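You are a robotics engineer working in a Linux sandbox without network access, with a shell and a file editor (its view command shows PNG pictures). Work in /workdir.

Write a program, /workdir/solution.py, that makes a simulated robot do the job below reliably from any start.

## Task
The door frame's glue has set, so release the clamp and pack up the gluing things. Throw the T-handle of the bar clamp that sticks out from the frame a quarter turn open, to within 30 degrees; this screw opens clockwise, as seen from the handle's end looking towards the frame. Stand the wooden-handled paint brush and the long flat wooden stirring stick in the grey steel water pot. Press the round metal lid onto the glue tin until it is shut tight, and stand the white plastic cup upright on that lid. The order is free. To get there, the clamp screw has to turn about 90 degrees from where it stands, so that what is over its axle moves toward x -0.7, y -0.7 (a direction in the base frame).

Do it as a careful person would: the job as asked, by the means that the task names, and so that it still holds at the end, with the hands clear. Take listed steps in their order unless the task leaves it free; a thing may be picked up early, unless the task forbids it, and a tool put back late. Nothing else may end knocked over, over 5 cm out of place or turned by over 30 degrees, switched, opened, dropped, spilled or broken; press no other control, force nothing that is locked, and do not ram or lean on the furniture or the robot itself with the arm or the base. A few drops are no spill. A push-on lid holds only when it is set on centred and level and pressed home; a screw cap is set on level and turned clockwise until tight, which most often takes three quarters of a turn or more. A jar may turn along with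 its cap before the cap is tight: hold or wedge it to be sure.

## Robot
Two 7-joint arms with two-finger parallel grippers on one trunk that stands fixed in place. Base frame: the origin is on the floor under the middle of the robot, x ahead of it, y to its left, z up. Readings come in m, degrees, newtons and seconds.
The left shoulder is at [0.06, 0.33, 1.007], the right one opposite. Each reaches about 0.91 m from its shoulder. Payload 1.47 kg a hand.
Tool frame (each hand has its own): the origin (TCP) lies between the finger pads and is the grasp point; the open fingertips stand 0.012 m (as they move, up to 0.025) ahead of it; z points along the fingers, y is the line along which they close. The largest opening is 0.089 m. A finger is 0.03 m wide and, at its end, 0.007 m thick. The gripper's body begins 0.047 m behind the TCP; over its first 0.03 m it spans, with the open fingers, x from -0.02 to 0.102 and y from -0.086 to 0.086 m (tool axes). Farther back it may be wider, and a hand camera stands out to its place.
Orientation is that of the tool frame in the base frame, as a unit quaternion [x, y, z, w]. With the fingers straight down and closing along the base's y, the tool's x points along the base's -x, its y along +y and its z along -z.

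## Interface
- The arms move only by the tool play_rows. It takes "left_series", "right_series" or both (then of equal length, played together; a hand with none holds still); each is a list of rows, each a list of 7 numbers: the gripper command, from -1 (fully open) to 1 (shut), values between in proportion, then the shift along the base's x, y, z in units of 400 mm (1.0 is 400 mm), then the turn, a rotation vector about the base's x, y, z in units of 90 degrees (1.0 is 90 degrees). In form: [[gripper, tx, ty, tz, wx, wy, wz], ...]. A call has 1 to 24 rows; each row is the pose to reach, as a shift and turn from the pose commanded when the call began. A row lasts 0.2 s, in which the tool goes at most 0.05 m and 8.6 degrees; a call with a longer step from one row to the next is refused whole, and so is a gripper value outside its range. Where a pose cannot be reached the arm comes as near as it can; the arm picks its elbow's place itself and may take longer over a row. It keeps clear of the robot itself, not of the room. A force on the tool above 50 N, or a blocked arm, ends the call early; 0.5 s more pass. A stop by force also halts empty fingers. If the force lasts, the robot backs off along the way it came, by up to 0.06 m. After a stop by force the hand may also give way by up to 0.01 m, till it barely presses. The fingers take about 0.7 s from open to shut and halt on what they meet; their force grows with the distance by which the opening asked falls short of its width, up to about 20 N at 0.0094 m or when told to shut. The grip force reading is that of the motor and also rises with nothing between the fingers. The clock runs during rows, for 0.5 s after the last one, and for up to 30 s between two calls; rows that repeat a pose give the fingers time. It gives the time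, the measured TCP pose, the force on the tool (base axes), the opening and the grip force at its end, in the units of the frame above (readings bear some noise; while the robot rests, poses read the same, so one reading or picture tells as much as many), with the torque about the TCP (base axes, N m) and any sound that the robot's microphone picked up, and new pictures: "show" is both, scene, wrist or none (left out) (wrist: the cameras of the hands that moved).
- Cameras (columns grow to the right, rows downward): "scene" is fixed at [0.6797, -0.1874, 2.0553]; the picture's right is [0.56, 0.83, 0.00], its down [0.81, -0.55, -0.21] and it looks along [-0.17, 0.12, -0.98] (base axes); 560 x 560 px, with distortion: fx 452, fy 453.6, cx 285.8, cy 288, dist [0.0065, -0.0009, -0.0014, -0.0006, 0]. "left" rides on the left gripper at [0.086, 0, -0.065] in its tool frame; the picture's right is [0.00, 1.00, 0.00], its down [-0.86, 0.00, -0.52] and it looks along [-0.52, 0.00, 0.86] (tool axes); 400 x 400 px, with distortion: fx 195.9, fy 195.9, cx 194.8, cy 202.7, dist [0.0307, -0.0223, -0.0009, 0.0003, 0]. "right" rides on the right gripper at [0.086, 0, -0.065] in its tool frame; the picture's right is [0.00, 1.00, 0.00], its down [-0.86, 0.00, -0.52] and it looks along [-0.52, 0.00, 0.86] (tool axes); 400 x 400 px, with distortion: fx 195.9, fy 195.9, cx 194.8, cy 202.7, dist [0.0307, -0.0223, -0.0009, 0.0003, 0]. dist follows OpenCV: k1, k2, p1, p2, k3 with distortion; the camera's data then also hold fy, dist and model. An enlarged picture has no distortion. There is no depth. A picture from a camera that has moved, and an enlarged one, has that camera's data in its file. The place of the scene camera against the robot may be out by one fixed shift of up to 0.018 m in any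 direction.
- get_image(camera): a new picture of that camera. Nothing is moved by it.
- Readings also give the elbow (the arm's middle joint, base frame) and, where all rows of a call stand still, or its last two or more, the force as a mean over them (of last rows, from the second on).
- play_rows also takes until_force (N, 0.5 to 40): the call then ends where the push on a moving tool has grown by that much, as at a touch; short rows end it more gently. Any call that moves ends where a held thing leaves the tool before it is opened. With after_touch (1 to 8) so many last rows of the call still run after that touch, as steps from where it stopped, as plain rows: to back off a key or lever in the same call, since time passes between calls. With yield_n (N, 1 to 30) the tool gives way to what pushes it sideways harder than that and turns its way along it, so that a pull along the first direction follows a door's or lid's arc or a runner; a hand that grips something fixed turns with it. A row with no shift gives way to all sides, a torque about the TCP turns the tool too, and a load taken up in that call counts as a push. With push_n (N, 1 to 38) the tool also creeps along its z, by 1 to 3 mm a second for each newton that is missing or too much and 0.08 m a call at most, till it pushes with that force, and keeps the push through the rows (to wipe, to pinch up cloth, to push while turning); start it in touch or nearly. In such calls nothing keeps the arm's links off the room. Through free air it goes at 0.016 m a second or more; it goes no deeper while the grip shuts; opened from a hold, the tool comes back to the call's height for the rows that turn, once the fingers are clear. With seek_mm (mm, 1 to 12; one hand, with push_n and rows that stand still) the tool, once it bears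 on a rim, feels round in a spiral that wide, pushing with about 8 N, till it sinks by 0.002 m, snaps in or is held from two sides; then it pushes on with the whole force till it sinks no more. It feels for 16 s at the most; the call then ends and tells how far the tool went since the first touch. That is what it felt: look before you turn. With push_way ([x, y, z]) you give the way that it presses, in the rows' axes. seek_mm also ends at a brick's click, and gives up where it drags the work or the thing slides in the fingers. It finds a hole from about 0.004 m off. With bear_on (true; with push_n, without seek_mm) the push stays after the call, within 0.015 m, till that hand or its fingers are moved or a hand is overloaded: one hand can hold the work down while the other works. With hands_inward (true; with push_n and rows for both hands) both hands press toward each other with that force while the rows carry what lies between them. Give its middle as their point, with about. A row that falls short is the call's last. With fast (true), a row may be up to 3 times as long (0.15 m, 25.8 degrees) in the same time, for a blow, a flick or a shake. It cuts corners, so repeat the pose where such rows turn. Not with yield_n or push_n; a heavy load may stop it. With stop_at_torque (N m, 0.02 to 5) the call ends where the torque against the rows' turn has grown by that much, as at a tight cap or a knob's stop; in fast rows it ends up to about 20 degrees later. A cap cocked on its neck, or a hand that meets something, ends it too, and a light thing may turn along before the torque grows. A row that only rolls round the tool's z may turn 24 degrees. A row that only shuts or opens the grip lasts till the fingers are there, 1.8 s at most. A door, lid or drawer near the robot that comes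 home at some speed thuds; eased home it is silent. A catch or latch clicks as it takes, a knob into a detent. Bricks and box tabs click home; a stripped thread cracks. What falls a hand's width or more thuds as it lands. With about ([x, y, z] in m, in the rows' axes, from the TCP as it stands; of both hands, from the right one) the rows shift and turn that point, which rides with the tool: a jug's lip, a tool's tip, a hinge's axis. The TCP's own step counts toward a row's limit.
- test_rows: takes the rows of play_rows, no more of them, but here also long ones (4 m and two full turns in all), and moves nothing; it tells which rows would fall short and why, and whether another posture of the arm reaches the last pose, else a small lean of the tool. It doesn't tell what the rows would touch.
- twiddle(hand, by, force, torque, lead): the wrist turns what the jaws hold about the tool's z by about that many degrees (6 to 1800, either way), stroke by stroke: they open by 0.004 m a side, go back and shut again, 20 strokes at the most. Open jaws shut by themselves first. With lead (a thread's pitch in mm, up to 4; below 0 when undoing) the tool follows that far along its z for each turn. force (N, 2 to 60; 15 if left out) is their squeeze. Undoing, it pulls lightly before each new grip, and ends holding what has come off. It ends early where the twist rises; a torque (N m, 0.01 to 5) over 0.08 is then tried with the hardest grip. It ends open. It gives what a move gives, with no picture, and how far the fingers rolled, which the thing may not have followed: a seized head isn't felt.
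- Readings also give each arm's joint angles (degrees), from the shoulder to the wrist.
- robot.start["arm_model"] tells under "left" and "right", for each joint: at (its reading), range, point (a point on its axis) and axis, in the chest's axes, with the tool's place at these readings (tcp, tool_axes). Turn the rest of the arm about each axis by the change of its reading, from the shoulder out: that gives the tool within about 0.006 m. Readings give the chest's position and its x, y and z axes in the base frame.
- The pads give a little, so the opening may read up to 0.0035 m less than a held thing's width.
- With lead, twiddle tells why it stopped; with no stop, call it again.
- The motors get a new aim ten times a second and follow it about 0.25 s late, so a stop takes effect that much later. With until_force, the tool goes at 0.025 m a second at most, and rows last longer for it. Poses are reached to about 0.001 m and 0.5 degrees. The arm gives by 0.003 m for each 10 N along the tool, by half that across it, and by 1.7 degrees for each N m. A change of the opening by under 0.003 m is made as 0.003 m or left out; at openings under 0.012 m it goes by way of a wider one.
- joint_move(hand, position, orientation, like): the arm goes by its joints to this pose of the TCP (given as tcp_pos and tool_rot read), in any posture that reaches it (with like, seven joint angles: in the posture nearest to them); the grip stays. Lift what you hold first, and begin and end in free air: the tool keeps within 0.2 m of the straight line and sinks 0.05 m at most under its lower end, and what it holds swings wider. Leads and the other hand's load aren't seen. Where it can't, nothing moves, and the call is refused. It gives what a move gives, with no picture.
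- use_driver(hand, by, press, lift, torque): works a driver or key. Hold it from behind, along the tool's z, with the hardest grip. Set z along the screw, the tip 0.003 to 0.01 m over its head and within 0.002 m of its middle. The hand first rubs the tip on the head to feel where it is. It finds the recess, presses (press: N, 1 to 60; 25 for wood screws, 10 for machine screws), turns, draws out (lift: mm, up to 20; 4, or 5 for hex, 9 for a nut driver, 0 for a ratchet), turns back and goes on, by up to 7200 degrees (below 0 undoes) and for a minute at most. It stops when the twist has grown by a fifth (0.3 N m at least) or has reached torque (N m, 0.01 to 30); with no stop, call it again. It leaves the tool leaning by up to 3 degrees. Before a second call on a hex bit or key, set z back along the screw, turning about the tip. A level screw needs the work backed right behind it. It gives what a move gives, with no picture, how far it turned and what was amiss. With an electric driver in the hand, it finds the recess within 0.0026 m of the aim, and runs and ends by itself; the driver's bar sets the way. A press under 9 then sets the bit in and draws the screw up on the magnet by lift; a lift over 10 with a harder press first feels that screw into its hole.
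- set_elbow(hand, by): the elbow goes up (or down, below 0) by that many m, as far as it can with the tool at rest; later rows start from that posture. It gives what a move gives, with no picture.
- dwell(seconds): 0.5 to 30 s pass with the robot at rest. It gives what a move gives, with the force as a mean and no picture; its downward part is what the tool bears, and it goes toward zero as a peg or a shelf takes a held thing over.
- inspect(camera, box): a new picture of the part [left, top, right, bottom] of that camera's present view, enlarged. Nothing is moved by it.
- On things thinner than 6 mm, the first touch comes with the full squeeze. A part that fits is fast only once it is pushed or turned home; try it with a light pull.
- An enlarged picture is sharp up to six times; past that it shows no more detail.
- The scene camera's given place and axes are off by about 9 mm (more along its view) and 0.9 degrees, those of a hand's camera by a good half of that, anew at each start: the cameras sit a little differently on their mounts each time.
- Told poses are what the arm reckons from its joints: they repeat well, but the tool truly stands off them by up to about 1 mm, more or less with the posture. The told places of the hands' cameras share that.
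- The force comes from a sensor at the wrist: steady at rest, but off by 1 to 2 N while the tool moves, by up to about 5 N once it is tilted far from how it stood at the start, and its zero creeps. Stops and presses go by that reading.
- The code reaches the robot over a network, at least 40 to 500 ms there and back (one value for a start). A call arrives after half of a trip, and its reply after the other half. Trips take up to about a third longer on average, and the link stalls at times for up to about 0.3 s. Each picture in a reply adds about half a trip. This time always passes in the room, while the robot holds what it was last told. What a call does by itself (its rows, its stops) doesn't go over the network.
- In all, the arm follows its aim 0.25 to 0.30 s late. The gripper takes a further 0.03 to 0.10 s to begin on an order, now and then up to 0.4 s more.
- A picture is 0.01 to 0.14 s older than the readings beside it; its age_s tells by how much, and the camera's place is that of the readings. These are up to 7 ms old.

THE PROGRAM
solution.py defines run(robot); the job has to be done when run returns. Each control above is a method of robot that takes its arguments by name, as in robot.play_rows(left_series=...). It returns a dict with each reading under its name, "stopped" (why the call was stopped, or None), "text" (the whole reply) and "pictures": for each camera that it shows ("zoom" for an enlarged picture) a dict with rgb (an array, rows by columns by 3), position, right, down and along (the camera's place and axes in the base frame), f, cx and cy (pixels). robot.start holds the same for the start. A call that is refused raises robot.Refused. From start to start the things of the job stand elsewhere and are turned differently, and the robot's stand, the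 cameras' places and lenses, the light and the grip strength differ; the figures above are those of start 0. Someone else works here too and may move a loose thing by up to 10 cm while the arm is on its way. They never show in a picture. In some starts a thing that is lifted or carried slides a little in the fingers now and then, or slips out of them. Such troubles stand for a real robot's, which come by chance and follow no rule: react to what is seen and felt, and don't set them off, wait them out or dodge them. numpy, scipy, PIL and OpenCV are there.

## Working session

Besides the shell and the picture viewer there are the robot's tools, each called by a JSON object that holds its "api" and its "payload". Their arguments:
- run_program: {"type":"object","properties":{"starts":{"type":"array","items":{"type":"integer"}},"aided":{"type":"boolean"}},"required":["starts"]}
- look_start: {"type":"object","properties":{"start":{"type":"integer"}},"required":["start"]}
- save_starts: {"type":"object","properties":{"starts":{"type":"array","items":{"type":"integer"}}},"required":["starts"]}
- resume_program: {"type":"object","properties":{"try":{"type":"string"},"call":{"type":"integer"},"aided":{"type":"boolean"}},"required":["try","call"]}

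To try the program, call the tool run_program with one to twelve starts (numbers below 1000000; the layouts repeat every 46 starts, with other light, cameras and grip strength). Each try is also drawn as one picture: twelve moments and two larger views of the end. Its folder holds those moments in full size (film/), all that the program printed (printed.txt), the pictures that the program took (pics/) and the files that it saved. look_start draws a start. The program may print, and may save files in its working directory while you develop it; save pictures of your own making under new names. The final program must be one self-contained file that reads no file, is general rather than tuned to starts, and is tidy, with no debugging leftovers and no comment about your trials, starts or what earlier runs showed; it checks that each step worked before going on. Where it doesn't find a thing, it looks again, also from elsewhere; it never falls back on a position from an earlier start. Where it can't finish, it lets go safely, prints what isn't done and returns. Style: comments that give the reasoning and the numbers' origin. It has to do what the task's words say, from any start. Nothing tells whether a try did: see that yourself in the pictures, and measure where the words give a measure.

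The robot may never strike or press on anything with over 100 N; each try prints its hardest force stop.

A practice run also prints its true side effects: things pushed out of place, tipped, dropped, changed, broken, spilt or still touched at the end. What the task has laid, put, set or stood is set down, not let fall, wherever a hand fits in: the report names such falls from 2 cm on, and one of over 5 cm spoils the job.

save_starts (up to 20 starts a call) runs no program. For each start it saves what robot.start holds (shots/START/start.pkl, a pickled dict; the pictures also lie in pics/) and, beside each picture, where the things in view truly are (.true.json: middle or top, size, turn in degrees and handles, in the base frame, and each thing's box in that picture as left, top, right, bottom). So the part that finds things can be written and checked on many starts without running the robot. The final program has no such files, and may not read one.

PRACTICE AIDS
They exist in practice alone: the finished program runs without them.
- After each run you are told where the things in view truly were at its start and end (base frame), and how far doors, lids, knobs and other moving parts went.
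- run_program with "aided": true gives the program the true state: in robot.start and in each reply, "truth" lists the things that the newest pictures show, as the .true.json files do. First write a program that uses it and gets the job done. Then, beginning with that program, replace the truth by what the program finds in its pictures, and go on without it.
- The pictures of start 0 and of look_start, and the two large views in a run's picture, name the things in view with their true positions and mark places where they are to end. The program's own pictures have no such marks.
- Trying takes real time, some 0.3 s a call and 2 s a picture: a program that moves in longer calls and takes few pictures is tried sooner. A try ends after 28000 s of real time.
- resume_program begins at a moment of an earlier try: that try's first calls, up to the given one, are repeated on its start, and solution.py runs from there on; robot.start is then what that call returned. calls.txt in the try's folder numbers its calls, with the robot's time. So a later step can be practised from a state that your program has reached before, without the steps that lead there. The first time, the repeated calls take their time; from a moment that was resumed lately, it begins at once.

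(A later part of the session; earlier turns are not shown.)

```bash
cd /workdir; sed -n 1,520p src/e_job.py
```

```text
# ------------------------------------------------------------------------------------ the job

PARK = np.array([-110.0, -35.0, 0.0, 115.0, 0.0, 100.0, 0.0])    # folded high, out to its own side
AZIMUTHS = range(0, 360, 20)
# What is looked at, how the hand is turned from pointing straight out, and from how far.
CALIBRATION_VIEWS = (("pot", 90, 0.22), ("tin", -90, 0.22), ("cup", 0, 0.24), ("tin", 90, 0.3), ("lid", 0, 0.3))
DRAG_OPENING = 0.02     # two fingertips side by side keep what they drag from spinning
OVERHANG = 0.030        # of the lid over the frame's edge: a good bite, its middle still 25 mm in
AWKWARD, HOPELESS = 4.5, 9.0    # costs of a grasp: a gap of millimetres and a joint near its limit; no way
CUP_GRIP = 0.071        # 5 mm under the rim's width: the thin cup gives and is held with about 8 N
CUP_HOLD = 0.006        # it is held this far under its rim
FROM_BASE = 120.0       # a hand tilted so far from the cup's axis only gets at its middle, 5 mm narrower
TRIES = 12              # for each step; a thing may slip out of the fingers several times running


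@dataclass
class Rod:
    """The brush or the stick.  Its own frame: x toward the end that goes down, z out of its face."""
    half_length: float
    half_width: float
    thickness: float
    grips: tuple        # where it may be held to go into the pot: how far along x, and its width there
    balanced: tuple     # the same where it may be held from either side, to be laid down elsewhere
    thinnest: float     # the least opening at which the fingers can be holding it
    either_end: bool    # whether it may stand on either end

    def lying(self, thing):
        """Its own frame when it lies on the bench."""
        return pose(at_height(thing.place, BENCH + self.thickness / 2), turn(thing.azimuth * UP))

    def line(self, thing):
        """Points on the bench under its middle line."""
        return at_height(thing.place, BENCH) + np.outer(np.linspace(-1, 1, 13), self.half_length * thing.along)


# Taken by its handle from the bristles' side, the brush would swing out of the fingers by its own
# weight.  So to be turned round it is held by its ferrule.
RODS = {"brush": Rod(0.111, 0.026, 0.017, ((-0.06, 0.028), (-0.045, 0.024)), ((0.033, 0.051),), 0.015, False),
        "stick": Rod(0.151, 0.0105, 0.008, ((-0.07, 0.02), (-0.035, 0.02), (-0.105, 0.02), (0.0, 0.02)),
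                     (), 0.005, True)}
STEPS = {"handle": "open the clamp", "lid": "press the lid onto the tin", "cup": "stand the cup on the lid",
         "brush": "stand the brush in the pot", "stick": "stand the stick in the pot"}


def fingertips_at(point, azimuth, tilt, opening):
    """The tool's pose at which the fingertips just touch a level face at this point."""
    tool = hand_pose(point, azimuth, tilt)
    corner = (FINGER_HALF - 0.001) * abs(np.sin(np.radians(tilt)))      # the tips' edges are bevelled
    return shifted(backed(tool, tip_ahead(opening)), corner * UP)


def cup_grasp(cup, azimuth, tilt, roll):
    """The tool's pose to hold the cup however it lies, from the angles that the hand would have if it stood.

    The hand stops 8 mm short of the axis, so that the lower finger clears the bench when it is rolled.
    """
    tipped = {"": 0.0, "fallen": 90.0 - CUP_SLOPE, "upturned": 180.0}[cup.state]
    middle = cup.place - (cup.state != "fallen") * CUP_HEIGHT / 2 * UP
    own = pose(middle, turn(cup.azimuth * UP) @ turn([0, tipped, 0]))
    return backed(own @ hand_pose((tilt < FROM_BASE) * (CUP_HEIGHT / 2 - CUP_HOLD) * UP, azimuth, tilt, roll), 0.008)


def opening_for(styles):
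    """How wide the fingers come down around a rod for any of these grasps: 11 mm clear on each side."""
    return max(width for _, _, width, _ in styles) + 0.022


def rod_grasp(rod, thing, end, grip, width, pitch):
    """The tool's pose to take a lying rod at, and the rod's own frame.

    The fingers point toward one end (1 or -1) by pitch, and the camera is on that end's side.  If
    that end goes down, the hand is above its grip once the rod is upright, and keeps the foot in view.
    """
    azimuth = thing.azimuth + 180.0 * (end < 0)
    frame = rod.lying(replace(thing, azimuth=azimuth) if rod.either_end else thing)
    # Tilted, the fingers cover the rod best about 9 mm behind the middle of their tips.
    point = at_height(thing.place, BENCH) + grip * frame[:3, 0] + 0.009 * min(pitch / 30, 1) * flat(azimuth)
    return fingertips_at(point, azimuth, pitch, width), frame


def rod_balls(rod, held):
    """Balls that cover a rod, in the tool frame; held is the rod's pose in that frame."""
    radius = max(rod.thickness / 2, 0.008)
    side = max(rod.half_width - radius, 0.0)
    points = np.unique([[x, y * side * (x > 0), 0.0] for y in (-1, 1)
                        for x in np.linspace(radius - rod.half_length, rod.half_length - radius, 9)], axis=0)
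    return np.column_stack([apply(held, points), np.full(len(points), radius)])


class Job:
    """The steps of the job, and what is known of the room and of how far the work has got."""

    def __init__(self, robot):
        self.arms = [Arm(robot, "right"), Arm(robot, "left")]
        self.eyes = Eyes(robot, self.arms)
        self.things = self.eyes.things
        self.clutter, self.hidden_clutter = [], []      # as the scene camera sees it, and where that is blind
        self.done, self.unseen = set(), set()
        self.scene = None           # the last survey's picture
        self.before = {}            # for each rod that has left its place, the picture from before that
        self.begun, self.failed = [], []        # first poses of the ways begun in this step, and of failed ones
        self.pot_side = None        # azimuth from the pot to the hand that stood the first rod in it
        # A refused picture or a fit that breaks down is mended like any trouble, by a new look.
        self.mishaps = Trouble, robot.Refused, ValueError

    # -------------------------------------------------------------------- the room and planning

    def thing_solid(self, name):
        """The room that a thing takes up, as it lies or as its step has left it."""
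        thing, done = self.things[name], name in self.done
        if name == "handle":        # while it is unsure how the bar stands, both ways count
            return Solid(thing.place, AXLE + 0.012 + BAR_HALF, 0.012, thing.azimuth, (0.01, BAR_HALF * (not done)))
        if name in RODS and done:       # it leans somewhere over the pot
            return Solid(self.things["pot"].place - 0.02 * thing.along, POT_FLOOR + 2 * RODS[name].half_length, 0.035,
                         thing.azimuth, (0.02, 0.0) if name == "brush" else (0.09, 0.06))
        if name in RODS:
            halves = RODS[name].half_length, RODS[name].half_width
            return Solid(thing.place, thing.place[2], 0.0, thing.azimuth, halves)
        if thing.state == "fallen":     # the cup, which is as long as it is wide; its rim is 43 mm over its middle
            return Solid(thing.place, thing.place[2] + 0.043, 0.0, thing.azimuth, (CUP_RADIUS, CUP_RADIUS))
        radius = {"tin": TIN_RADIUS, "lid": LID_RADIUS, "cup": CUP_RADIUS, "pot": POT_RADIUS}[name]
        return Solid(thing.place, thing.place[2], radius)

    def solids(self, arm, without=()):
        """What this arm has to keep clear of, while the other one is parked."""
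        other = self.arms[1 - self.arms.index(arm)]
        solids = {"plate": Solid(np.array([0.01, 0.0]), 0.745, halves=(0.14, 0.42)),
                  "mast": Solid(np.array([-0.05, 0.0]), 2.0, 0.05),
                  "other arm": Solid(other.chain.shoulder, 1.4, 0.16)}
        if other.parked:
            solids["other hand"] = Solid((other.chain.shoulder + other.place) / 2, 1.5, 0.25)
        if "frame" not in self.things:      # nothing seen yet: stay over all that a bench may hold
            return {**solids, "bench": Solid(np.zeros(2), 1.0, halves=(2.0, 2.0))}
        solids.update(bench_solids(self.things["frame"]))
        solids.update({f"clutter {count}": solid for count, solid in enumerate(self.clutter + self.hidden_clutter)})
        solids.update({name: self.thing_solid(name) for name in self.things if name != "frame"})
        return {name: solid for name, solid in solids.items() if name not in without}

    def park(self, arm):
        """Fold the arm out of the other one's way and out of the scene camera's view of the things."""
        if not arm.parked:
            arm.travel(PARK, self.solids(arm))
            arm.parked = True

    def rate(self, ways, opening, touched=(), without=(), arm=None):
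        """The ways that can be gone, best first.  Calling in the other arm costs a little."""
        rated = []
        for each in ([arm] if arm else self.arms) if ways else ():
            extra = 0.0 if each is self.arms[0] else 1.5
            rated += [replace(way, cost=way.cost + extra)
                      for way in rate_ways(each, ways, self.solids(each, without), opening, touched)]
        return sorted(rated, key=lambda way: way.cost)

    def begin(self, ways, opening, touched=(), without=(), arm=None):
        """Take an arm to the first pose of the best way that the robot agrees to, and return it."""
        def cost(way):      # to come again from within 0.1 m and about 25 degrees of a failure costs more
            return way.cost + sum(np.abs((way.poses[0] - each) * [1, 1, 1, 4]).max() < 0.4 for each in self.failed)

        refusal = "no way within reach"
        for way in sorted(self.rate(ways, opening, touched, without, arm), key=cost)[:6]:
            arm = way.arm
            self.park(self.arms[1 - self.arms.index(arm)])
            if opening != arm.opening:
                arm.grip(opening)
            try:
                arm.travel(way.posture, self.solids(arm, without if arm.taken else ()), way.poses[0])
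            except NoRoute as trouble:
                refusal = str(trouble)
                continue
            if arm.can_go(way.poses[1:]):
                self.begun.append(way.poses[0])
                return way
        raise NoRoute(refusal)

    def approach(self, name, make_way, choices, opening, touched=(), without=(), arm=None):
        """Bring a hand to a way's second pose, close by a thing that two looks in a row show at rest.

        make_way(thing, *choice) lays a way out.  It is laid out again after each look; if the
        thing is no longer about where the plan had it, the planning begins again.
        """
        choices = list(choices)
        for _ in range(4):
            planned = self.things[name]
            ways = [replace(make_way(planned, *choice), note=choice) for choice in choices]
            way = self.begin(ways, opening, touched, without, arm)
            for looks in range(5):
                last, thing = self.things[name], self.eyes.look(way.arm, name)
                if apart(thing.place, planned.place) > 0.02 or abs(wrap(thing.azimuth - planned.azimuth)) > 8:
                    break
                way = replace(way, poses=make_way(thing, *way.note).poses)
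                way.arm.move(way.poses[1])
                if looks and apart(thing.place, last.place) < 0.004:
                    return way
            way.arm.move(way.poses[0])
        raise Trouble(f"the {name} does not stay in one place")

    # ------------------------------------------------------------------------------ looking round

    def view(self, target, azimuths=AZIMUTHS, distance=0.28):
        """A picture from a hand's camera over the target, as steep as can be; None if out of reach."""
        arm, target, ways = self.arms[0], at_height(target, TIN_TOP), []
        for azimuth, lean in product(azimuths, (-30, -15, 0, 15, 30)):
            sight = hand_pose(target, azimuth, lean)[:3, 2]
            axes = hand_pose(target, azimuth, lean + CAMERA_LEAN)[:3, :3]
            ways.append(Way([pose(target - distance * sight - axes @ CAMERA_PLACE, axes)], (lean / 20) ** 2))
        try:
            self.begin(ways, FULL_OPEN, arm=arm)
        except NoRoute:
            return None
        return self.eyes.picture(arm)

    def locate(self, name, scene):
        """Find a thing in the scene picture, or else with a hand's camera from several places."""
        def seen_in(picture):
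            on_tin = name in self.things and name != "tin" and self.things[name].place[2] > TIN_TOP
            return picture and (on_tin and self.eyes.follow(name, picture) or self.eyes.find(name, picture))

        centre, reach = self.eyes.region(name)
        targets = [self.things[name].place] if name in self.things else []
        targets += [centre] + [centre + 0.45 * reach * flat(azimuth) for azimuth in (0, 90, 180, 270)]
        if seen_in(scene) or any(seen_in(self.view(target)) for target in targets):
            return True
        self.unseen.add(name)
        return False

    def survey(self):
        """With the arms out of the way, see where everything is and whether what was done still holds."""
        for arm in self.arms:
            self.park(arm)
        scene, things = self.eyes.picture(), self.things
        self.scene, self.unseen = scene, set()
        for name in ("frame", "handle"):
            if name not in things and not self.locate(name, scene) and name == "frame":
                raise Trouble("the door frame is not to be seen")
        # What stands on top hides what is under it, and has gone along if the tin was moved.
        for name, under in (("cup", ("lid", "tin")), ("lid", ("tin",)), ("tin", ())):
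            # A cup that is not yet seen to stand right tells nothing of that: it may be set down amiss.
            last = things.get(name) if name == "lid" or name in self.done else None
            if self.locate(name, scene) and under and things[name].place[2] > TIN_TOP:
                if last and last.place[2] > TIN_TOP and apart(things[name].place, last.place) > 0.02:
                    for each in under:
                        things[each] = Thing(things[each].place + at_height(things[name].place - last.place, 0.0))
                break
            if name not in self.unseen:
                self.done.discard(name)
        if self.done & set(RODS):       # they hide part of its rim, so it may go unnoticed where it was
            self.eyes.find("pot", scene)
        else:
            self.locate("pot", scene)
        for name in RODS:
            stands = name in self.before and "pot" in things and self.eyes.stands(name, self.before[name], scene)
            if not (stands and name in self.done) and self.locate(name, scene):
                self.done.discard(name)
            elif stands:        # it may also have slipped out of the fingers into the pot
                self.done.add(name)
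                self.unseen.discard(name)
            if name not in self.done:       # else the other rod, once in the pot, could pass for it
                self.before.pop(name, None)
        self.clutter = self.clutter_in(scene)

    def clutter_in(self, picture):
        frame = bench_solids(self.things["frame"])
        known = [self.thing_solid(name) for name in self.things if name != "frame"]
        return self.eyes.clutter(picture, known + [frame["stile"], frame["rail"]])

    def calibrate(self):
        """Look at the round things from several sides and heights, to learn how the cameras really sit.

        These views also show the clutter that lies where the scene camera is blind.
        """
        arm, views = self.arms[0], []
        names = [name for name in ("lid", "tin", "cup", "pot") if name in self.things]
        for name, side, distance in CALIBRATION_VIEWS:
            if name in names:
                target = self.things[name].place
                azimuths = bearing(target - arm.chain.shoulder) + side + np.array([0, -20, 20])
                picture = self.view(target, azimuths, distance)
                if picture:
                    views.append(picture)
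                    for each in names:
                        self.eyes.follow(each, picture, 0.06)
        self.eyes.calibrate()
        # The last view shows the frame's corner from close by, where the lid will be slid over its edge.
        close = self.eyes.follow("frame", self.eyes.picture(arm), 0.06)
        self.park(arm)
        for name in ("handle",) if close else ("frame", "handle"):
            self.eyes.find(name, self.eyes.picture())
        self.survey()
        for picture in views:
            picture.set_right(self.eyes.mounts[arm.side])
            self.hidden_clutter += [solid for solid in self.clutter_in(picture)
                                    if np.isnan(self.scene.tones_at(solid.centre[None, None])).any()]

    # ---------------------------------------------------------------------- touching and holding

    def land(self, arm, goal, slack, force=2.0):
        """Lower the hand till it touches, which should be at the goal; returns how much higher it was."""
        if arm.place[2] > goal[2, 3] + slack + 0.006:
            arm.move(shifted(goal, (slack + 0.004) * UP), step=0.02)
        if not arm.feel(shifted(goal, -slack * UP), force):
            raise Trouble("the hand met nothing where it should have touched")
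        high = arm.place[2] - goal[2, 3]
        if high > slack:
            raise Trouble("the hand touched something too early")
        return high

    def lift(self, arm, height, opening):
        """Lift what has been gripped, noting how to put it back should the rest go wrong."""
        arm.taken = way = Way([shifted(arm.pose, height * UP), arm.pose], note=opening, posture=arm.posture)
        arm.move(way.poses[0], step=0.01)
        way.posture = arm.posture
        if not arm.holds():
            raise Trouble("it slipped out of the fingers")

    def rise(self, arm, name):
        """Raise a lifted thing straight up, unless the arm is too stretched for that or a tall thing is close by."""
        exits = [Way([arm.pose, shifted(arm.pose, 0.07 * UP + aside)], 10 * np.linalg.norm(aside), arm.load)
                 for aside in [np.zeros(3)] + [0.03 * flat(azimuth) for azimuth in range(0, 360, 45)]]
        exits = rate_ways(arm, exits, self.solids(arm, (name,)), arm.width, posture=arm.posture) or exits
        arm.move(exits[0].poses[1], step=0.02)

    def drag(self, name, strokes, azimuths):
        """Slide a flat thing along with the fingertips, by the cheapest stroke that can be made.

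        strokes(thing) lists them: where to touch down, the shift, how much deeper than the first
        touch to go, and the cost.  The hand's azimuths count from the thing's own.
        """
        def make_way(thing, number, azimuth, tilt):
            (point, shift, depth, cost), azimuth = strokes(thing)[number], thing.azimuth + azimuth
            if depth > 0 and tilt:      # tilted fingers press with the corners on the hand's side
                point = point + 0.013 * np.cos(np.radians(tilt)) * flat(azimuth)
            start = fingertips_at(point, azimuth, tilt, DRAG_OPENING)
            lifted = shifted(start, shift + 0.035 * UP)
            return Way([shifted(backed(start, 0.09), 0.02 * UP), shifted(start, 0.035 * UP), start,
                        shifted(start, shift), lifted, backed(lifted, 0.07)], cost + (tilt / 30) ** 2)

        choices = product(range(len(strokes(self.things[name]))), azimuths, (0, 15, 30, 45, 55))
        way = self.approach(name, make_way, choices, DRAG_OPENING,
                            (name, "bench") + ("stile", "rail", "tin") * (name == "lid"))
        arm, thing = way.arm, self.things[name]
        _, shift, depth, _ = strokes(thing)[way.note[0]]
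        start = shifted(way.poses[2], (self.land(arm, way.poses[2], 0.005) - depth) * UP)
        arm.push(start, shifted(start, shift), step=0.006)
        arm.move(*way.poses[4:])
        top = BENCH + THICKNESS[name] if thing.state else thing.place[2]
        self.things[name] = Thing(at_height(thing.place + shift, top), thing.azimuth)
        self.eyes.look(arm, name)

    # -------------------------------------------------------------------------------- the clamp

    def open_clamp(self):
        """Push one end of the T-handle down and round with the shut fingers; about 2 N turn it.

        The handle's azimuth points along the screw to the frame.  Seen that way the screw opens
        clockwise, so the end on the right has to go down.  The hand leans to that side, the more so
        the farther the bar has turned, which keeps it clear of the end that rises.
        """
        def on_bar(handle, angle, lean, aside, roll, gap=0.0):
            tilt = lean + (50.0 - lean) * angle / 90.0
            spoke = turn(angle * handle.along) @ -handle.across
            face = np.cross(spoke, handle.along)
            corner = 0.007 * abs(np.sin(np.radians(tilt - angle)))      # a fingertip is 7 mm thick
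            point = handle.place + 0.062 * spoke + (BAR_RADIUS + corner + gap) * face
            tool = hand_pose(point, handle.azimuth + 90, tilt, roll) @ pose(np.zeros(3), turn([0, aside, 0]))
            return backed(tool, tip_ahead(0.0))

        def make_way(handle, *style):
            arc = [on_bar(handle, angle, *style) for angle in (0, 30, 60, 90)]
            away = shifted(arc[-1], -0.03 * handle.across)
            return Way([on_bar(handle, 0, *style, 0.13), on_bar(handle, 0, *style, 0.06), *arc,
                        away, shifted(away, 0.17 * UP)], abs(style[1]) / 25)

        styles = product((10, 30), (0, -15, 15, -30, 30), (90, -90))
        way = self.begin([replace(make_way(self.things["handle"], *style), note=style) for style in styles],
                         0.0, without=("handle",))
        arm = way.arm
        for pushes in range(4):
            angle = self.eyes.bar_angle(arm)
            handle = self.things["handle"]
            if abs(angle - 90) < 20:        # the angle is seen to within 10 degrees, and 30 are allowed
                return
            if not -25 < angle < 90 or pushes == 3:
                break
            # The bar may be a little higher than it looks, and the fingers have to start above it.
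            angle -= 10
            arm.move(on_bar(handle, angle, *way.note, 0.03))
            arm.push(*(on_bar(handle, each, *way.note) for each in np.linspace(angle, 91, 10)))
            arm.move(*make_way(handle, *way.note).poses[-2:])
        raise Trouble(f"the clamp's handle stands at {angle:.0f} degrees")

    # ---------------------------------------------------------------------------------- the lid

    def overhang(self, lid):
        """How far the lid lies out over the edge of the frame, or of the bench if it is down there."""
        frame = self.things["frame"]
        edge = 0.0 if lid.place[2] > FRAME else BENCH_MARGIN
        return (lid.place - frame.place) @ frame.across + LID_RADIUS - edge

    def slide_lid_out(self):
        """The lid is too wide for the jaws and too flat to lift: slide it out over the frame's edge."""
        frame = self.things["frame"]

        def strokes(lid):
            along = (lid.place - frame.place) @ frame.along
            wanted = np.clip(along, 0.05, 0.085) if lid.place[2] > FRAME else min(along, -0.09)
            shift = (OVERHANG - self.overhang(lid)) * frame.across + (wanted - along) * frame.along
            # Pressed a little behind its middle it cannot tip over the edge; it creeps back by 8 %.
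            return [(lid.place - 0.008 * frame.across, 1.08 * shift, 0.0012, 0.0)]

        for _ in range(4):
            if abs(self.overhang(self.things["lid"]) - OVERHANG) < 0.006:
                return
            self.drag("lid", strokes, AZIMUTHS)
        raise Trouble("the lid does not slide to the edge")

    def carry_lid(self):
        """Pinch the overhanging part with level fingers and lay the lid on the tin's rim."""
        frame, lid, tin = (self.things[name] for name in ("frame", "lid", "tin"))
        inside = LID_RADIUS - self.overhang(lid)     # from the lid's middle to the edge under it
        ways = []
        for skew, roll, swing in product((0, -10, 10, -20, 20, -30, 30), (90, -90), range(-120, 121, 20)):
            azimuth = frame.azimuth - 90 + skew
            # The lower finger stops 3 mm short of the frame's side, and later 4 mm outside the tin.
            reach = (inside + 0.003 + FINGER_HALF * abs(np.sin(np.radians(skew)))) / np.cos(np.radians(skew))
            pinch = hand_pose(lid.place - LID_THICK / 2 * UP, azimuth, 90, roll)
            pinch = backed(pinch, reach + tip_ahead(0.024))
            laid = hand_pose(tin.place + LID_THICK / 2 * UP, azimuth + swing, 90, roll)
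            laid = backed(laid, TIN_RADIUS + 0.004 + tip_ahead(0.018))
            over = shifted(laid, 0.03 * UP)
            ways.append(Way([shifted(backed(pinch, 0.05), 0.11 * UP), backed(pinch, 0.05), pinch,
                             shifted(pinch, (over[2, 3] - pinch[2, 3]) * UP), over, laid, backed(laid, 0.045),
                             shifted(backed(laid, 0.045), 0.08 * UP)],
                            (skew / 20) ** 2 + abs(swing) / 90, note=reach))
        way = self.begin(ways, 0.024, touched=("stile", "bench", "tin"), without=("lid",))
        arm, pinch, laid = way.arm, way.poses[2], way.poses[5]
        if self.eyes.moved("lid") or self.eyes.moved("tin"):
            raise Trouble("the lid or the tin has been moved")
        arm.move(way.poses[1], backed(pinch, 0.035))
        if arm.feel(pinch, 3.0):
            if apart(arm.place, pinch[:3, 3]) > 0.006:
                raise Trouble("the fingers ran into something beside the lid")
            arm.move(backed(arm.pose, 0.002))
        arm.grip(0.0)
        if not 0.004 < arm.width < 0.012:
            raise Trouble("the fingers missed the lid")
        self.lift(arm, 0.015, 0.024)
        arm.move(*way.poses[3:5], step=0.025)
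        self.land(arm, laid, 0.008, 1.5)
        arm.taken = None
        arm.grip(0.018)
        middle = backed(arm.pose, -way.note - tip_ahead(0.024))[:3, 3]
        self.things["lid"] = Thing(at_height(middle, TIN_TOP + LID_THICK))
        arm.move(backed(arm.pose, 0.045), step=0.01)
        arm.move(way.poses[7])

    def seat_lid(self):
        """Slide the lid over the rim till its plug drops into the opening, which centres it."""
        tin = self.things["tin"]

        def strokes(lid):
            # Pressed behind its middle it stays level.  Once it has dropped in, the fingers slip on.
            toward = unit(at_height(tin.place - lid.place, 0.0))
            return [(lid.place - 0.01 * toward, (1.08 * apart(tin.place, lid.place) + 0.003) * toward, 0.0015, 0.0)]

        for _ in range(4):
            if apart(self.things["lid"].place, tin.place) < 0.004:      # the two are seen to within 2 mm each
                return
            self.drag("lid", strokes, AZIMUTHS)

    def bear_down(self, arm, rest):
        """Press harder and harder from the force at rest; tells whether something was heard to snap home."""
        for _ in range(24):
            # The arm gives sideways as it presses; going with that force keeps the tin from tipping.
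            # It gives 0.3 mm a newton, so each step of 2.5 mm adds 8 N at the most.
            arm.push(shifted(arm.aim, 0.0003 * at_height(arm.force - rest, 0.0) - 0.0025 * UP))
            if "snap" in arm.text or "click" in arm.text:
                return True
            if (arm.force - rest)[2] > 44.0:        # a push fit takes 45 N at the most
                break
        return False

    def press_lid(self):
        """Press the middle of the lid till it snaps home; tells whether it is shut.

        If it does not snap it may be cocked, with one side of its plug on the rim.  It is then
        rubbed round in a small circle, so that the plug drops in, and pressed again.
        """
        def make_way(lid, azimuth):
            touch = fingertips_at(at_height(lid.place, LID_SHUT), azimuth, 0, DRAG_OPENING)
            return Way([shifted(touch, 0.09 * UP), shifted(touch, 0.03 * UP), touch, shifted(touch, -0.005 * UP)])
        way = self.approach("lid", make_way, product(AZIMUTHS), DRAG_OPENING, touched=("lid", "tin"))
        arm, touch = way.arm, way.poses[2]
        rest = arm.force
        for radius in (0.0, 0.004, 0.007):
            high = self.land(arm, touch, 0.006)
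            if radius:
                middle = shifted(touch, (high - 0.0015) * UP)
                arm.push(middle, *(shifted(middle, radius * flat(azimuth)) for azimuth in range(0, 361, 30)), middle)
            snapped = self.bear_down(arm, rest)
            arm.push(shifted(touch, 0.007 * UP))
            if snapped:
                break
        arm.move(way.poses[0])
        # Cocked or on the rim it stands 2 to 3 mm high; lying low and bearing all that, it was shut already.
        return snapped or high < 0.0008

    def shut_tin(self):
        """Bring the lid onto the tin unless it lies there, centre it and press it home."""
        if self.things["lid"].place[2] < TIN_TOP:
            self.slide_lid_out()
            self.carry_lid()
        self.seat_lid()
        if not self.press_lid():
            raise Trouble("the lid did not snap home")
        self.things["lid"] = Thing(at_height(self.things["lid"].place, LID_SHUT))

    # ---------------------------------------------------------------------------------- the cup
```

```bash
cd /workdir; sed -n 520,980p src/e_job.py
```

```text
    def pick_cup(self, arm, grasp, opening):
        """Take the cup lightly, and lift it a little."""
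        if arm.feel(grasp, 2.5):
            raise Trouble("a finger met the cup's rim")
        arm.grip(opening)
        if not arm.holds() or arm.width > 0.08:
            raise Trouble("the fingers missed the cup")
        self.lift(arm, 0.03, FULL_OPEN)
        if self.eyes.moved("lid"):
            self.things["tin"] = Thing(at_height(self.things["lid"].place, TIN_TOP))
            raise Trouble("the tin has been moved")

    def carry_cup_level(self):
        """Carry a standing cup straight to over the lid.

        Gives the rest of the way with the cup's goal as its note, or None if there is no such way.
        """
        def make_way(cup, azimuth, tilt, swing):
            grasp = hand_pose(cup.place - CUP_HOLD * UP, azimuth, tilt)
            placed = hand_pose(goal.place - CUP_HOLD * UP, azimuth + swing, tilt)
            over, lifted = shifted(placed, 0.025 * UP), shifted(grasp, 0.03 * UP)
            # A stretched arm cannot lift straight up, so a far cup comes nearer as it rises.
            share = 1.0 - 0.2 / max(apart(cup.place, goal.place), 0.2)
            high = shifted(grasp, (over - grasp)[:3, 3] * [share, share, 1.0])
            return Way([backed(grasp, 0.13), backed(grasp, 0.07), grasp, lifted, high, over, placed,
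                        backed(placed, 0.08), shifted(backed(placed, 0.1), 0.03 * UP)],
                       ((tilt - 35) / 20) ** 2 + abs(swing) / 120)

        goal = Thing(self.things["lid"].place + CUP_HEIGHT * UP)
        try:
            way = self.approach("cup", make_way, product(AZIMUTHS, (20, 35, 45, 55, 62), range(-120, 121, 30)),
                                FULL_OPEN, touched=("cup",))
        except NoRoute:
            return None
        self.pick_cup(way.arm, way.poses[2], CUP_GRIP)
        way.arm.move(*way.poses[4:6], step=0.025)
        return replace(way, poses=way.poses[5:], note=goal)

    def spots_for_cup(self):
        """Where the cup could lie on its side in plain view, with room and easy to take, and the costs."""
        arm, frame = self.arms[0], self.things["frame"]
        grid = level_grid(self.eyes.region("cup")[0], np.arange(-0.3, 0.31, 0.03)).reshape(-1, 1, 3)
        grid = grid[self.on_bench(grid + 0.1 * frame.across) & np.isfinite(self.scene.tones_at(grid)).all((1, 2)), 0]
        # An open finger is 0.07 m from the axis; 0.55 m from the shoulder the hand can be turned most freely.
        room = np.min([solid.distance(grid) for solid in self.solids(arm, ("cup", "bench")).values()], 0)
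        costs = 60 * np.maximum(0.1 - room, 0) + [10 * abs(apart(place, arm.chain.shoulder) - 0.55) for place in grid]
        return [(costs[number], Thing(grid[number] + CUP_AXIS * UP, azimuth, "fallen"))
                for number in np.argsort(costs)[:8] for azimuth in range(0, 360, 45)]

    def carry_cup_turning(self):
        """Take a cup that has tipped over or is hard to get at, and turn it upright over the lid.

        If it can only be taken so that it cannot be stood up, it goes to a spot where it will lie
        handier.  Gives the rest of the way, with the cup's goal as its note.
        """
        def ways_down(goals, *style):
            held = np.linalg.inv(cup_grasp(Thing(np.zeros(3)), 0, *style))
            load = np.column_stack([apply(held, np.outer([-0.02, -0.05], UP)), [0.043, 0.037]])
            return [Way([shifted(placed, 0.055 * UP), placed, backed(placed, 0.08),
                         shifted(backed(placed, 0.1), 0.03 * UP)], cost, load, goal)
                    for cost, goal in goals for placed in [cup_grasp(goal, 0, *style)]]

        def make_way(cup, azimuth, *style):
            grasp = cup_grasp(cup, azimuth, *style)
            lean = np.degrees(np.arccos(-grasp[2, 2].clip(-1, 1)))
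            return Way([backed(grasp, 0.13), backed(grasp, 0.07), grasp, shifted(grasp, 0.03 * UP)],
                       styles[style][0] + (lean / 30) ** 2 + (4 * grasp[2, 1]) ** 2)

        arm, styles, touched = self.arms[0], {}, ("lid", "tin", "bench")
        on_lid = [(0.0, Thing(self.things["lid"].place + CUP_HEIGHT * UP, azimuth)) for azimuth in AZIMUTHS]
        on_bench = [(8.0 + cost, spot) for cost, spot in self.spots_for_cup()]
        for tilt, roll in product(range(10, 146, 15), (0, 180)):
            ways = ways_down(on_lid * (tilt < FROM_BASE) + on_bench, tilt, roll)
            for best in self.rate(ways, FULL_OPEN, touched, ("cup",), arm)[:1]:
                styles[tilt, roll] = best.cost, ways
        azimuths = range(-30, 31, 10) if self.things["cup"].state == "fallen" else AZIMUTHS
        way = self.approach("cup", make_way, [(azimuth, *style) for azimuth in azimuths for style in styles],
                            FULL_OPEN, without=("cup",), arm=arm)
        self.pick_cup(arm, way.poses[2], CUP_GRIP - 0.005 * (way.note[1] >= FROM_BASE))
        ways = styles[way.note[1:]][1]
        arm.load = ways[0].load
        self.rise(arm, "cup")
        return self.begin(ways, arm.opening, touched, ("cup",), arm)

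    def stack_cup(self):
        """Set the cup down by feel on the middle of the lid."""
        def on_lid(cup):
            return cup.place[2] > TIN_TOP and not cup.state and apart(cup.place, self.things["lid"].place) < 0.02

        if on_lid(self.things["cup"]):
            return
        way = None if self.things["cup"].state else self.carry_cup_level()
        way = way or self.carry_cup_turning()
        arm = way.arm
        self.land(arm, way.poses[1], 0.012, 1.5)
        arm.taken, arm.load = None, NO_LOAD
        arm.grip(FULL_OPEN)
        self.things["cup"] = way.note
        arm.move(backed(arm.pose, 0.08), step=0.02)
        if not on_lid(self.eyes.look(arm, "cup")):
            raise Trouble("the cup does not yet stand on the middle of the lid")
        arm.move(way.poses[3])

    # -------------------------------------------------------------------------- brush and stick

    def ways_into_pot(self, name, held, nudge=0.0):
        """Ways to stand the held rod in the pot, with the hand on any side and nudged toward that side.

        The first rod is leant away from the hand.  That leaves a gap for the second one, whose
        middle is 12 mm to the hand's side at the rim, and 20 mm at the floor.
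        """
        rod, pot, ways = RODS[name], self.things["pot"], []
        sides = AZIMUTHS if self.pot_side is None else self.pot_side + np.arange(-30, 31, 15)
        for side in sides:
            toward = flat(side)

            def tool_at(height, lean, aside=0.0):
                foot = at_height(pot.place, height) + (aside + nudge) * toward
                if self.pot_side is not None:
                    foot += (0.02 - 0.09 * (height - POT_FLOOR)) * flat(self.pot_side)
                axes = turn(-lean * np.cross(UP, toward)) @ np.column_stack([-UP, np.cross(toward, -UP), toward])
                return pose(foot - rod.half_length * axes[:, 0], axes) @ np.linalg.inv(held)
            leant = tool_at(POT_FLOOR + 0.002, 6.0)
            away = shifted(backed(leant, 0.05), 0.02 * toward)
            ways.append(Way([tool_at(POT_TOP + 0.055, 0, 0.06), tool_at(POT_TOP + 0.035, 0), tool_at(POT_FLOOR, 0),
                             leant, away, shifted(away, 0.04 * toward + 0.03 * UP)],
                            0.0 if self.pot_side is None else abs(side - self.pot_side) / 40,
                            rod_balls(rod, held), side))
        return ways

    def ways_onto_bench(self, name, held, spots):
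        """Ways to lay the held rod down at any of the spots, each of which comes with its cost."""
        rod, ways = RODS[name], []
        for cost, spot in spots:
            laid = rod.lying(spot) @ np.linalg.inv(held)
            ways.append(Way([shifted(laid, 0.11 * UP), laid, shifted(laid, 0.07 * UP)], cost, rod_balls(rod, held)))
        return ways

    def rod_styles(self, name, spots=None):
        """The grasps (end, place on the rod, width, pitch) in which it can be stood in the pot, and their costs.

        With spots given, the grasps in which it can be laid down at one of them.
        """
        rod, styles = RODS[name], {}
        grips = [(1, rank, grip) for rank, grip in enumerate(rod.grips)]
        grips += [(end, 0, grip) for end in (1, -1) for grip in rod.balanced if spots]
        for (end, rank, grip), pitch in product(grips, (55, 45, 30, 15, 0) if spots else (45, 30, 15, 0)):
            style = end, *grip, pitch
            grasp, frame = rod_grasp(rod, self.things[name], *style)
            held = np.linalg.inv(grasp) @ frame
            ways = self.ways_onto_bench(name, held, spots) if spots else self.ways_into_pot(name, held)
            touched = ("bench",) if spots else ("pot", "bench", "brush")
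            for best in self.rate(ways, opening_for([style]), touched, (name,), self.arms[0])[:1]:
                for each in (1, -1) if rod.either_end else (end,):
                    styles[(each, *grip, pitch)] = best.cost + 0.5 * rank + ((pitch - 30) / 30) ** 2
        if not styles and not spots:
            raise NoRoute(f"no way to stand the {name} in the pot")
        return styles

    def way_to_rod(self, name, thing, style, cost):
        grasp = rod_grasp(RODS[name], thing, *style)[0]
        inward = unit(at_height(self.arms[0].chain.shoulder - thing.place, 0.0))
        return Way([shifted(grasp, 0.11 * UP + 0.03 * inward), shifted(grasp, 0.04 * UP), grasp], cost)

    def strains(self, name, styles, things):
        """For each way that the rod might lie, what its best grasp would cost over an easy one."""
        easy, result = min(styles.values()), np.full(len(things), HOPELESS)
        ways = [replace(self.way_to_rod(name, thing, style, cost - easy), note=number)
                for number, thing in enumerate(things) for style, cost in styles.items()]
        for way in reversed(self.rate(ways, opening_for(styles), ("bench",), (name,), self.arms[0])):
            result[way.note] = way.cost
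        return result

    def gaps(self, name, lines, without=()):
        """How far the rod would be from each other thing, if it lay on each of these lines."""
        solids = self.solids(self.arms[0], (name, "bench", *without)).values()
        return np.array([solid.distance(lines).min(-1) for solid in solids]) - RODS[name].half_width

    def on_bench(self, lines):
        """Whether all of a line lies safely inside the bench's front edge."""
        frame = self.things["frame"]
        return ((lines - frame.place) @ frame.across).max(-1) < -0.01

    def free_spots(self, name, styles):
        """Where the rod could lie in plain view with room around it and be easy to take, and the costs."""
        thing, shoulder = self.things[name], self.arms[0].chain.shoulder
        grid = level_grid(self.eyes.region(name)[0], np.arange(-0.3, 0.31, 0.05)).reshape(-1, 3)
        # Between 0.35 and 0.7 m from the shoulder the hand can be turned most freely.
        spots = [Thing(at_height(place, thing.place[2]), azimuth) for place in grid
                 if 0.35 < apart(place, shoulder) < 0.7 for azimuth in range(0, 360, 30)]
        lines = np.array([RODS[name].line(spot) for spot in spots])
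        gaps = self.gaps(name, lines).min(0)
        free = (gaps > 0.02) & self.on_bench(lines) & np.isfinite(self.scene.tones_at(lines)).all((1, 2))
        costs = 20 * np.maximum(0.07 - gaps, 0) + [3 * apart(spot.place, thing.place) for spot in spots]
        numbers = sorted(np.flatnonzero(free), key=lambda number: costs[number])[:150]
        strains = self.strains(name, styles, [spots[number] for number in numbers])
        return sorted(((costs[number] + strain, spots[number]) for number, strain in zip(numbers, strains)
                       if strain < AWKWARD - 1), key=lambda each: each[0])[:30]

    def lay_rod_anew(self, name, styles, spots):
        """Take the rod in one of these grasps, and lay it down at one of the spots."""
        arm, (held, _) = self.arms[0], self.pick_rod(name, styles)
        way = self.begin(self.ways_onto_bench(name, held, spots), arm.opening, ("bench",), (name,), arm)
        arm.move(shifted(way.poses[1], 0.025 * UP), step=0.02)
        arm.feel(shifted(way.poses[1], -0.006 * UP), 3.0)
        arm.taken, arm.load = None, NO_LOAD
        arm.grip(opening_for(styles))
        arm.move(way.poses[2], step=0.02)
        self.survey()

    def drag_rod(self, name, styles, strain):
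        """Drag the rod to where it is easier to take than with this strain; tells whether there was a way."""
        rod, thing, shoulder, options = RODS[name], self.things[name], self.arms[0].chain.shoulder, []
        shifts = [length * flat(azimuth) for azimuth, length in product(range(0, 360, 30), (0.05, 0.1))]
        moved = [replace(thing, place=thing.place + shift) for shift in shifts]
        for shift, then in zip(shifts, self.strains(name, styles, moved)):
            swept = rod.line(thing) + np.linspace(0, 1, 9)[:, None, None] * shift
            gaps, firm = self.gaps(name, swept), self.gaps(name, swept, RODS)     # the other rod may give way
            if firm.min() > min(0.015, firm[:, 0].min() - 0.002) and self.on_bench(swept[-1]):
                nearer = apart(thing.place, shoulder) - apart(thing.place + shift, shoulder)
                # A pushed rod may also turn, which swings its ends by up to 5 cm.
                closing = (gaps[:, 0].clip(max=0.05) - gaps.min(1)).max()
                options.append((then + 5 * np.linalg.norm(shift) - 8 * nearer + 40 * max(closing, 0.0), shift))
        options = sorted((each for each in options if each[0] < strain), key=lambda each: each[0])[:12]

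        def presses(seen, places):
            if apart(seen.place, thing.place) > 0.02:
                raise Trouble(f"the {name} has been moved")
            return [(seen.place + along * seen.along, shift, 0.002, cost + 4.0)
                    for (cost, shift), along in product(options, places)]

        def at_middle(seen):
            # Sweeping it squarely from behind is surest.  Where there is no room for that, it is pressed on.
            result = presses(seen, [0.0])
            for cost, shift in options:
                side = np.sign(shift @ thing.across) * thing.across
                if unit(shift) @ side > 0.45:
                    behind = at_height(seen.place, BENCH) - (rod.half_width + FINGER_HALF + 0.005) * side
                    result.append((behind, shift + 0.007 * side, -0.002, cost + 4.0 * (1 - unit(shift) @ side)))
            return result

        def at_ends(seen):      # all that can be reached of a rod that lies very far out
            return presses(seen, (0.03 - rod.half_length, rod.half_length - 0.03))

        # With the fingertips side by side along the rod, it does not spin.  Turned by 45 degrees from
        # that they still bear on the stick, and the brush is wide enough for any direction.
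        for strokes, skew in ((at_middle, 15), (at_ends, 45)):
            with suppress(NoRoute):
                self.drag(name, strokes, [azimuth for azimuth in range(-180, 180, 15)
                                          if name == "brush" or abs(abs(azimuth) - 90) <= skew])
                return True
        return False

    def lay_brush_flat(self):
        """Nudge a brush that stands on its narrow side over, toward the side that has more room.

        The fingertips pass 33 mm over the bench at the ferrule; the brush tips after 11 mm, and
        comes to lie about 34 mm aside.  Where they have no room there, bristles or handle will do.
        """
        places = ((0.03, 0.033, 0.0), (0.085, 0.033, 2.0), (-0.075, 0.014, 5.0))    # along it, height, cost

        def strokes(brush):
            result = []
            for side, (along, height, cost) in product((brush.across, -brush.across), places):
                fallen = RODS["brush"].line(brush) + 0.034 * side
                behind = at_height(brush.place, BENCH) + along * brush.along - (FINGER_HALF + 0.016) * side
                cost += 100 * max(0.03 - self.gaps("brush", fallen).min(), 0.0) + 5 * (not self.on_bench(fallen))
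                result.append((behind, 0.034 * side, -height, cost))
            return result
        self.drag("brush", strokes, range(0, 360, 15))

    def lay_stick_flat(self, arm):
        """Roll the hand that has gripped the stick on its edge, and let go; tells whether there was a way.

        From 21 degrees on the stick sinks onto its face.  A mere nudge would slide it along upright.
        """
        stick, ways = self.things["stick"], []
        pivot = at_height(backed(arm.pose, -tip_ahead(arm.width))[:3, 3], BENCH)
        for angle in (40, -40, 30, -30):
            # Opened to 20 mm, the lower finger's back is 17 mm from the middle and has to clear the bench.
            rise, axes = 0.017 * abs(np.sin(np.radians(angle))) * UP, turn(angle * stick.along)
            rolled = pose(pivot + rise - axes @ pivot, axes) @ arm.pose
            ways.append(Way([arm.pose, shifted(arm.pose, rise), rolled, backed(rolled, 0.04)], 40 / abs(angle)))
        for way in rate_ways(arm, ways, self.solids(arm, ("stick",)), 0.02, ("bench",), arm.posture)[:1]:
            arm.move(*way.poses[1:3], step=0.01)
            arm.grip(0.02)
            arm.move(way.poses[3], step=0.005)
            return True
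        return False

    def ready_rod(self, name):
        """See to a rod that lies too far out, the wrong way round or too close to other things.

        Gives the grasps in which it can be stood in the pot.
        """
        if name == "brush" and self.things[name].state:
            self.lay_brush_flat()
        styles = self.rod_styles(name)
        for _ in range(4):
            lying = [self.things[name]]
            strain = self.strains(name, styles, lying)[0]
            if strain < AWKWARD:
                break
            spots = self.free_spots(name, styles)
            others = spots and self.rod_styles(name, spots)
            if others and self.strains(name, others, lying)[0] < strain - 1:
                self.lay_rod_anew(name, others, spots)
            elif not self.drag_rod(name, others or styles, strain):
                break
        return styles

    def pick_rod(self, name, styles):
        """Pick the rod up in one of these grasps; gives its pose in the hand, and the grasp's end."""
        rod, arm, opening = RODS[name], self.arms[0], opening_for(styles)
        way = self.approach(name, lambda thing, *style: self.way_to_rod(name, thing, style, styles[style]),
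                            styles, opening, (name, "bench"), arm=arm)
        # The tips advance as they shut: by 2 mm on a narrow grip, and by so much more on a wide one.
        advance = max(tip_ahead(way.note[2]) - tip_ahead(opening) - 0.002, 0.0)
        self.land(arm, shifted(way.poses[2], -advance * UP), 0.005)
        arm.move(shifted(arm.pose, (0.0015 + advance) * UP))
        arm.grip(0.0)
        if not rod.thinnest < arm.width < opening - 0.014:
            raise Trouble(f"the fingers missed the {name}")
        held = np.linalg.inv(arm.pose) @ rod_grasp(rod, self.things[name], *way.note)[1]
        held[1, 3] = 0.0        # the fingers have centred it
        if arm.width < 0.013:       # the stick stands on its edge; held so, it barely fits in beside the brush
            if self.lay_stick_flat(arm):
                raise Trouble("the stick stood on its edge and had to be turned over")
            held = shifted(held, 0.006 * held[:3, 2])       # its middle is 6 mm higher
        self.before[name] = self.scene
        self.lift(arm, 0.04, opening)
        arm.load = rod_balls(rod, held)
        self.rise(arm, name)
        return held, way.note[0]

    def stand_in_pot(self, name):
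        """Pick the rod up, lower it by feel to the pot's floor, lean it on the rim and let go."""
        if name == "brush" and not {"stick"} & (self.done | self.unseen):
            # Once the brush stands, it may bar the way to a stick that lies far out.
            self.ready_rod("stick")
        rod, arm, (held, end) = RODS[name], self.arms[0], self.pick_rod(name, self.ready_rod(name))
        # A rod that has pivoted unseen between the pads misses toward the hand, or away from it.
        for nudge in (0.0, -0.009, 0.009, -0.018, 0.0):
            held = self.eyes.in_hand(arm, name, held, end)
            arm.load = rod_balls(rod, held)
            way = self.begin(self.ways_into_pot(name, held), arm.opening, ("pot", "bench", "brush"), (name,), arm)
            if self.eyes.moved("pot"):
                continue
            held = self.eyes.in_hand(arm, name, held, end)
            poses = next(each for each in self.ways_into_pot(name, held, nudge) if each.note == way.note).poses
            arm.move(poses[1], step=0.02)
            arm.feel(shifted(poses[2], -0.035 * UP), 1.5)
            if 0.005 < arm.place[2] - poses[2][2, 3] < 0.06:        # well under the rim: ease the other rod aside
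                arm.feel(shifted(poses[2], -0.004 * UP), 3.0)
            high = arm.place[2] - poses[2][2, 3]
            # The bench feels like the pot's floor, so it is seen to that the rod has not been turned aside.
            foot = apply(arm.pose @ self.eyes.in_hand(arm, name, held, end), np.array([[rod.half_length, 0, 0]]))[0]
            inside = apart(foot, self.things["pot"].place) < POT_RADIUS + 0.005 and not self.eyes.moved("pot")
            # 3 cm short of the floor its foot is still 6 cm deep in the pot; it is wedged by the other rod.
            if inside and high < 0.03:
                break
            arm.move(poses[1], poses[0], step=0.02)
        else:
            raise Trouble(f"the {name} does not go down into the pot")
        arm.feel(shifted(poses[3], (arm.pose - poses[2])[:3, 3]), 1.5)
        arm.taken, arm.load = None, NO_LOAD
        arm.grip(0.045)
        self.done.add(name)
        self.pot_side = way.note if self.pot_side is None else self.pot_side
        self.things[name] = Thing(self.things["pot"].place, way.note)
        arm.move(*poses[4:], step=0.02)

    # ------------------------------------------------------------------------- all of the steps

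    def withdraw(self, arm):
        """Draw the hand back from whatever it is at: along the fingers, then up, as far as the arm can."""
        for goal in (backed(arm.pose, 0.05), shifted(backed(arm.pose, 0.06), 0.07 * UP)):
            with suppress(Trouble):
                arm.move(goal, step=0.02)

    def put_back(self, arm):
        """Set what is still in the hand down where it was taken from, and let go."""
        way = arm.taken
        try:
            arm.grip(arm.opening)       # fingers that have just lost their hold may still be shutting
            if arm.holds():
                if np.abs(arm.pose - way.poses[0]).max() > 0.1:     # it has been carried off or turned
                    with suppress(Trouble):     # a stretched arm rises as far as it can
                        arm.move(shifted(arm.pose, np.clip(1.12 - arm.place[2], 0.0, 0.13) * UP), step=0.02)
                    arm.travel(way.posture, self.solids(arm, RODS), way.poses[0])
                arm.move(way.poses[0], step=0.02)
                arm.feel(shifted(way.poses[1], -0.005 * UP), 2.0)
        except Trouble as trouble:
            print(f"  could not put it back: {trouble}")
        arm.taken, arm.load = None, NO_LOAD
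        arm.grip(way.note)

    def let_go(self):
        """Leave the hands empty and clear of whatever they were at."""
        for arm in self.arms:
            if arm.taken:
                self.put_back(arm)
            if not arm.parked:
                if arm.holds():
                    arm.grip(min(arm.width + 0.015, FULL_OPEN))
                self.withdraw(arm)

    def attempt(self, name, *actions):
        """Do the actions; after trouble, tell of it and get the hands clear.  Tells whether all went well."""
        self.begun = []
        try:
            for action in actions:
                action()
            return True
        except self.mishaps as trouble:
            print(f"{name}: {trouble}")
        self.failed += self.begun[-1:]
        try:
            self.let_go()
        except self.mishaps as trouble:
            print(f"{name}: while drawing back: {trouble}")
        return False

    def work(self):
        """Take the first step that is open and can be done, look the bench over, and so on."""
        steps = {"handle": (self.open_clamp, ()), "lid": (self.shut_tin, ("tin",)), "cup": (self.stack_cup, ("lid",)),
                 "brush": (lambda: self.stand_in_pot("brush"), ("pot",)),
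                 "stick": (lambda: self.stand_in_pot("stick"), ("pot",))}
        tries = dict.fromkeys(steps, 0)
        if not any(self.attempt("looking round", self.survey, self.calibrate) for _ in range(3)):
            return
        while True:
            ready = [name for name, (_, needs) in steps.items()
                     if name not in self.done and tries[name] < TRIES and (name != "cup" or "lid" in self.done)
                     and {name, *needs} <= set(self.things) - self.unseen]
            if not ready:
                return
            name = ready[0]
            tries[name] += 1
            if self.attempt(name, steps[name][0]):
                self.done.add(name)
            if not any(self.attempt("looking round", self.survey) for _ in range(3)):
                return


def run(robot):
    """Do the job, and tell of whatever is left undone."""
    job = Job(robot)
    job.work()
    for name, step in STEPS.items():
        if name not in job.done:
            print(f"Not done: {step}.")
        elif name in job.unseen:
            print(f"Done, but not seen to hold at the end: {step}.")
```

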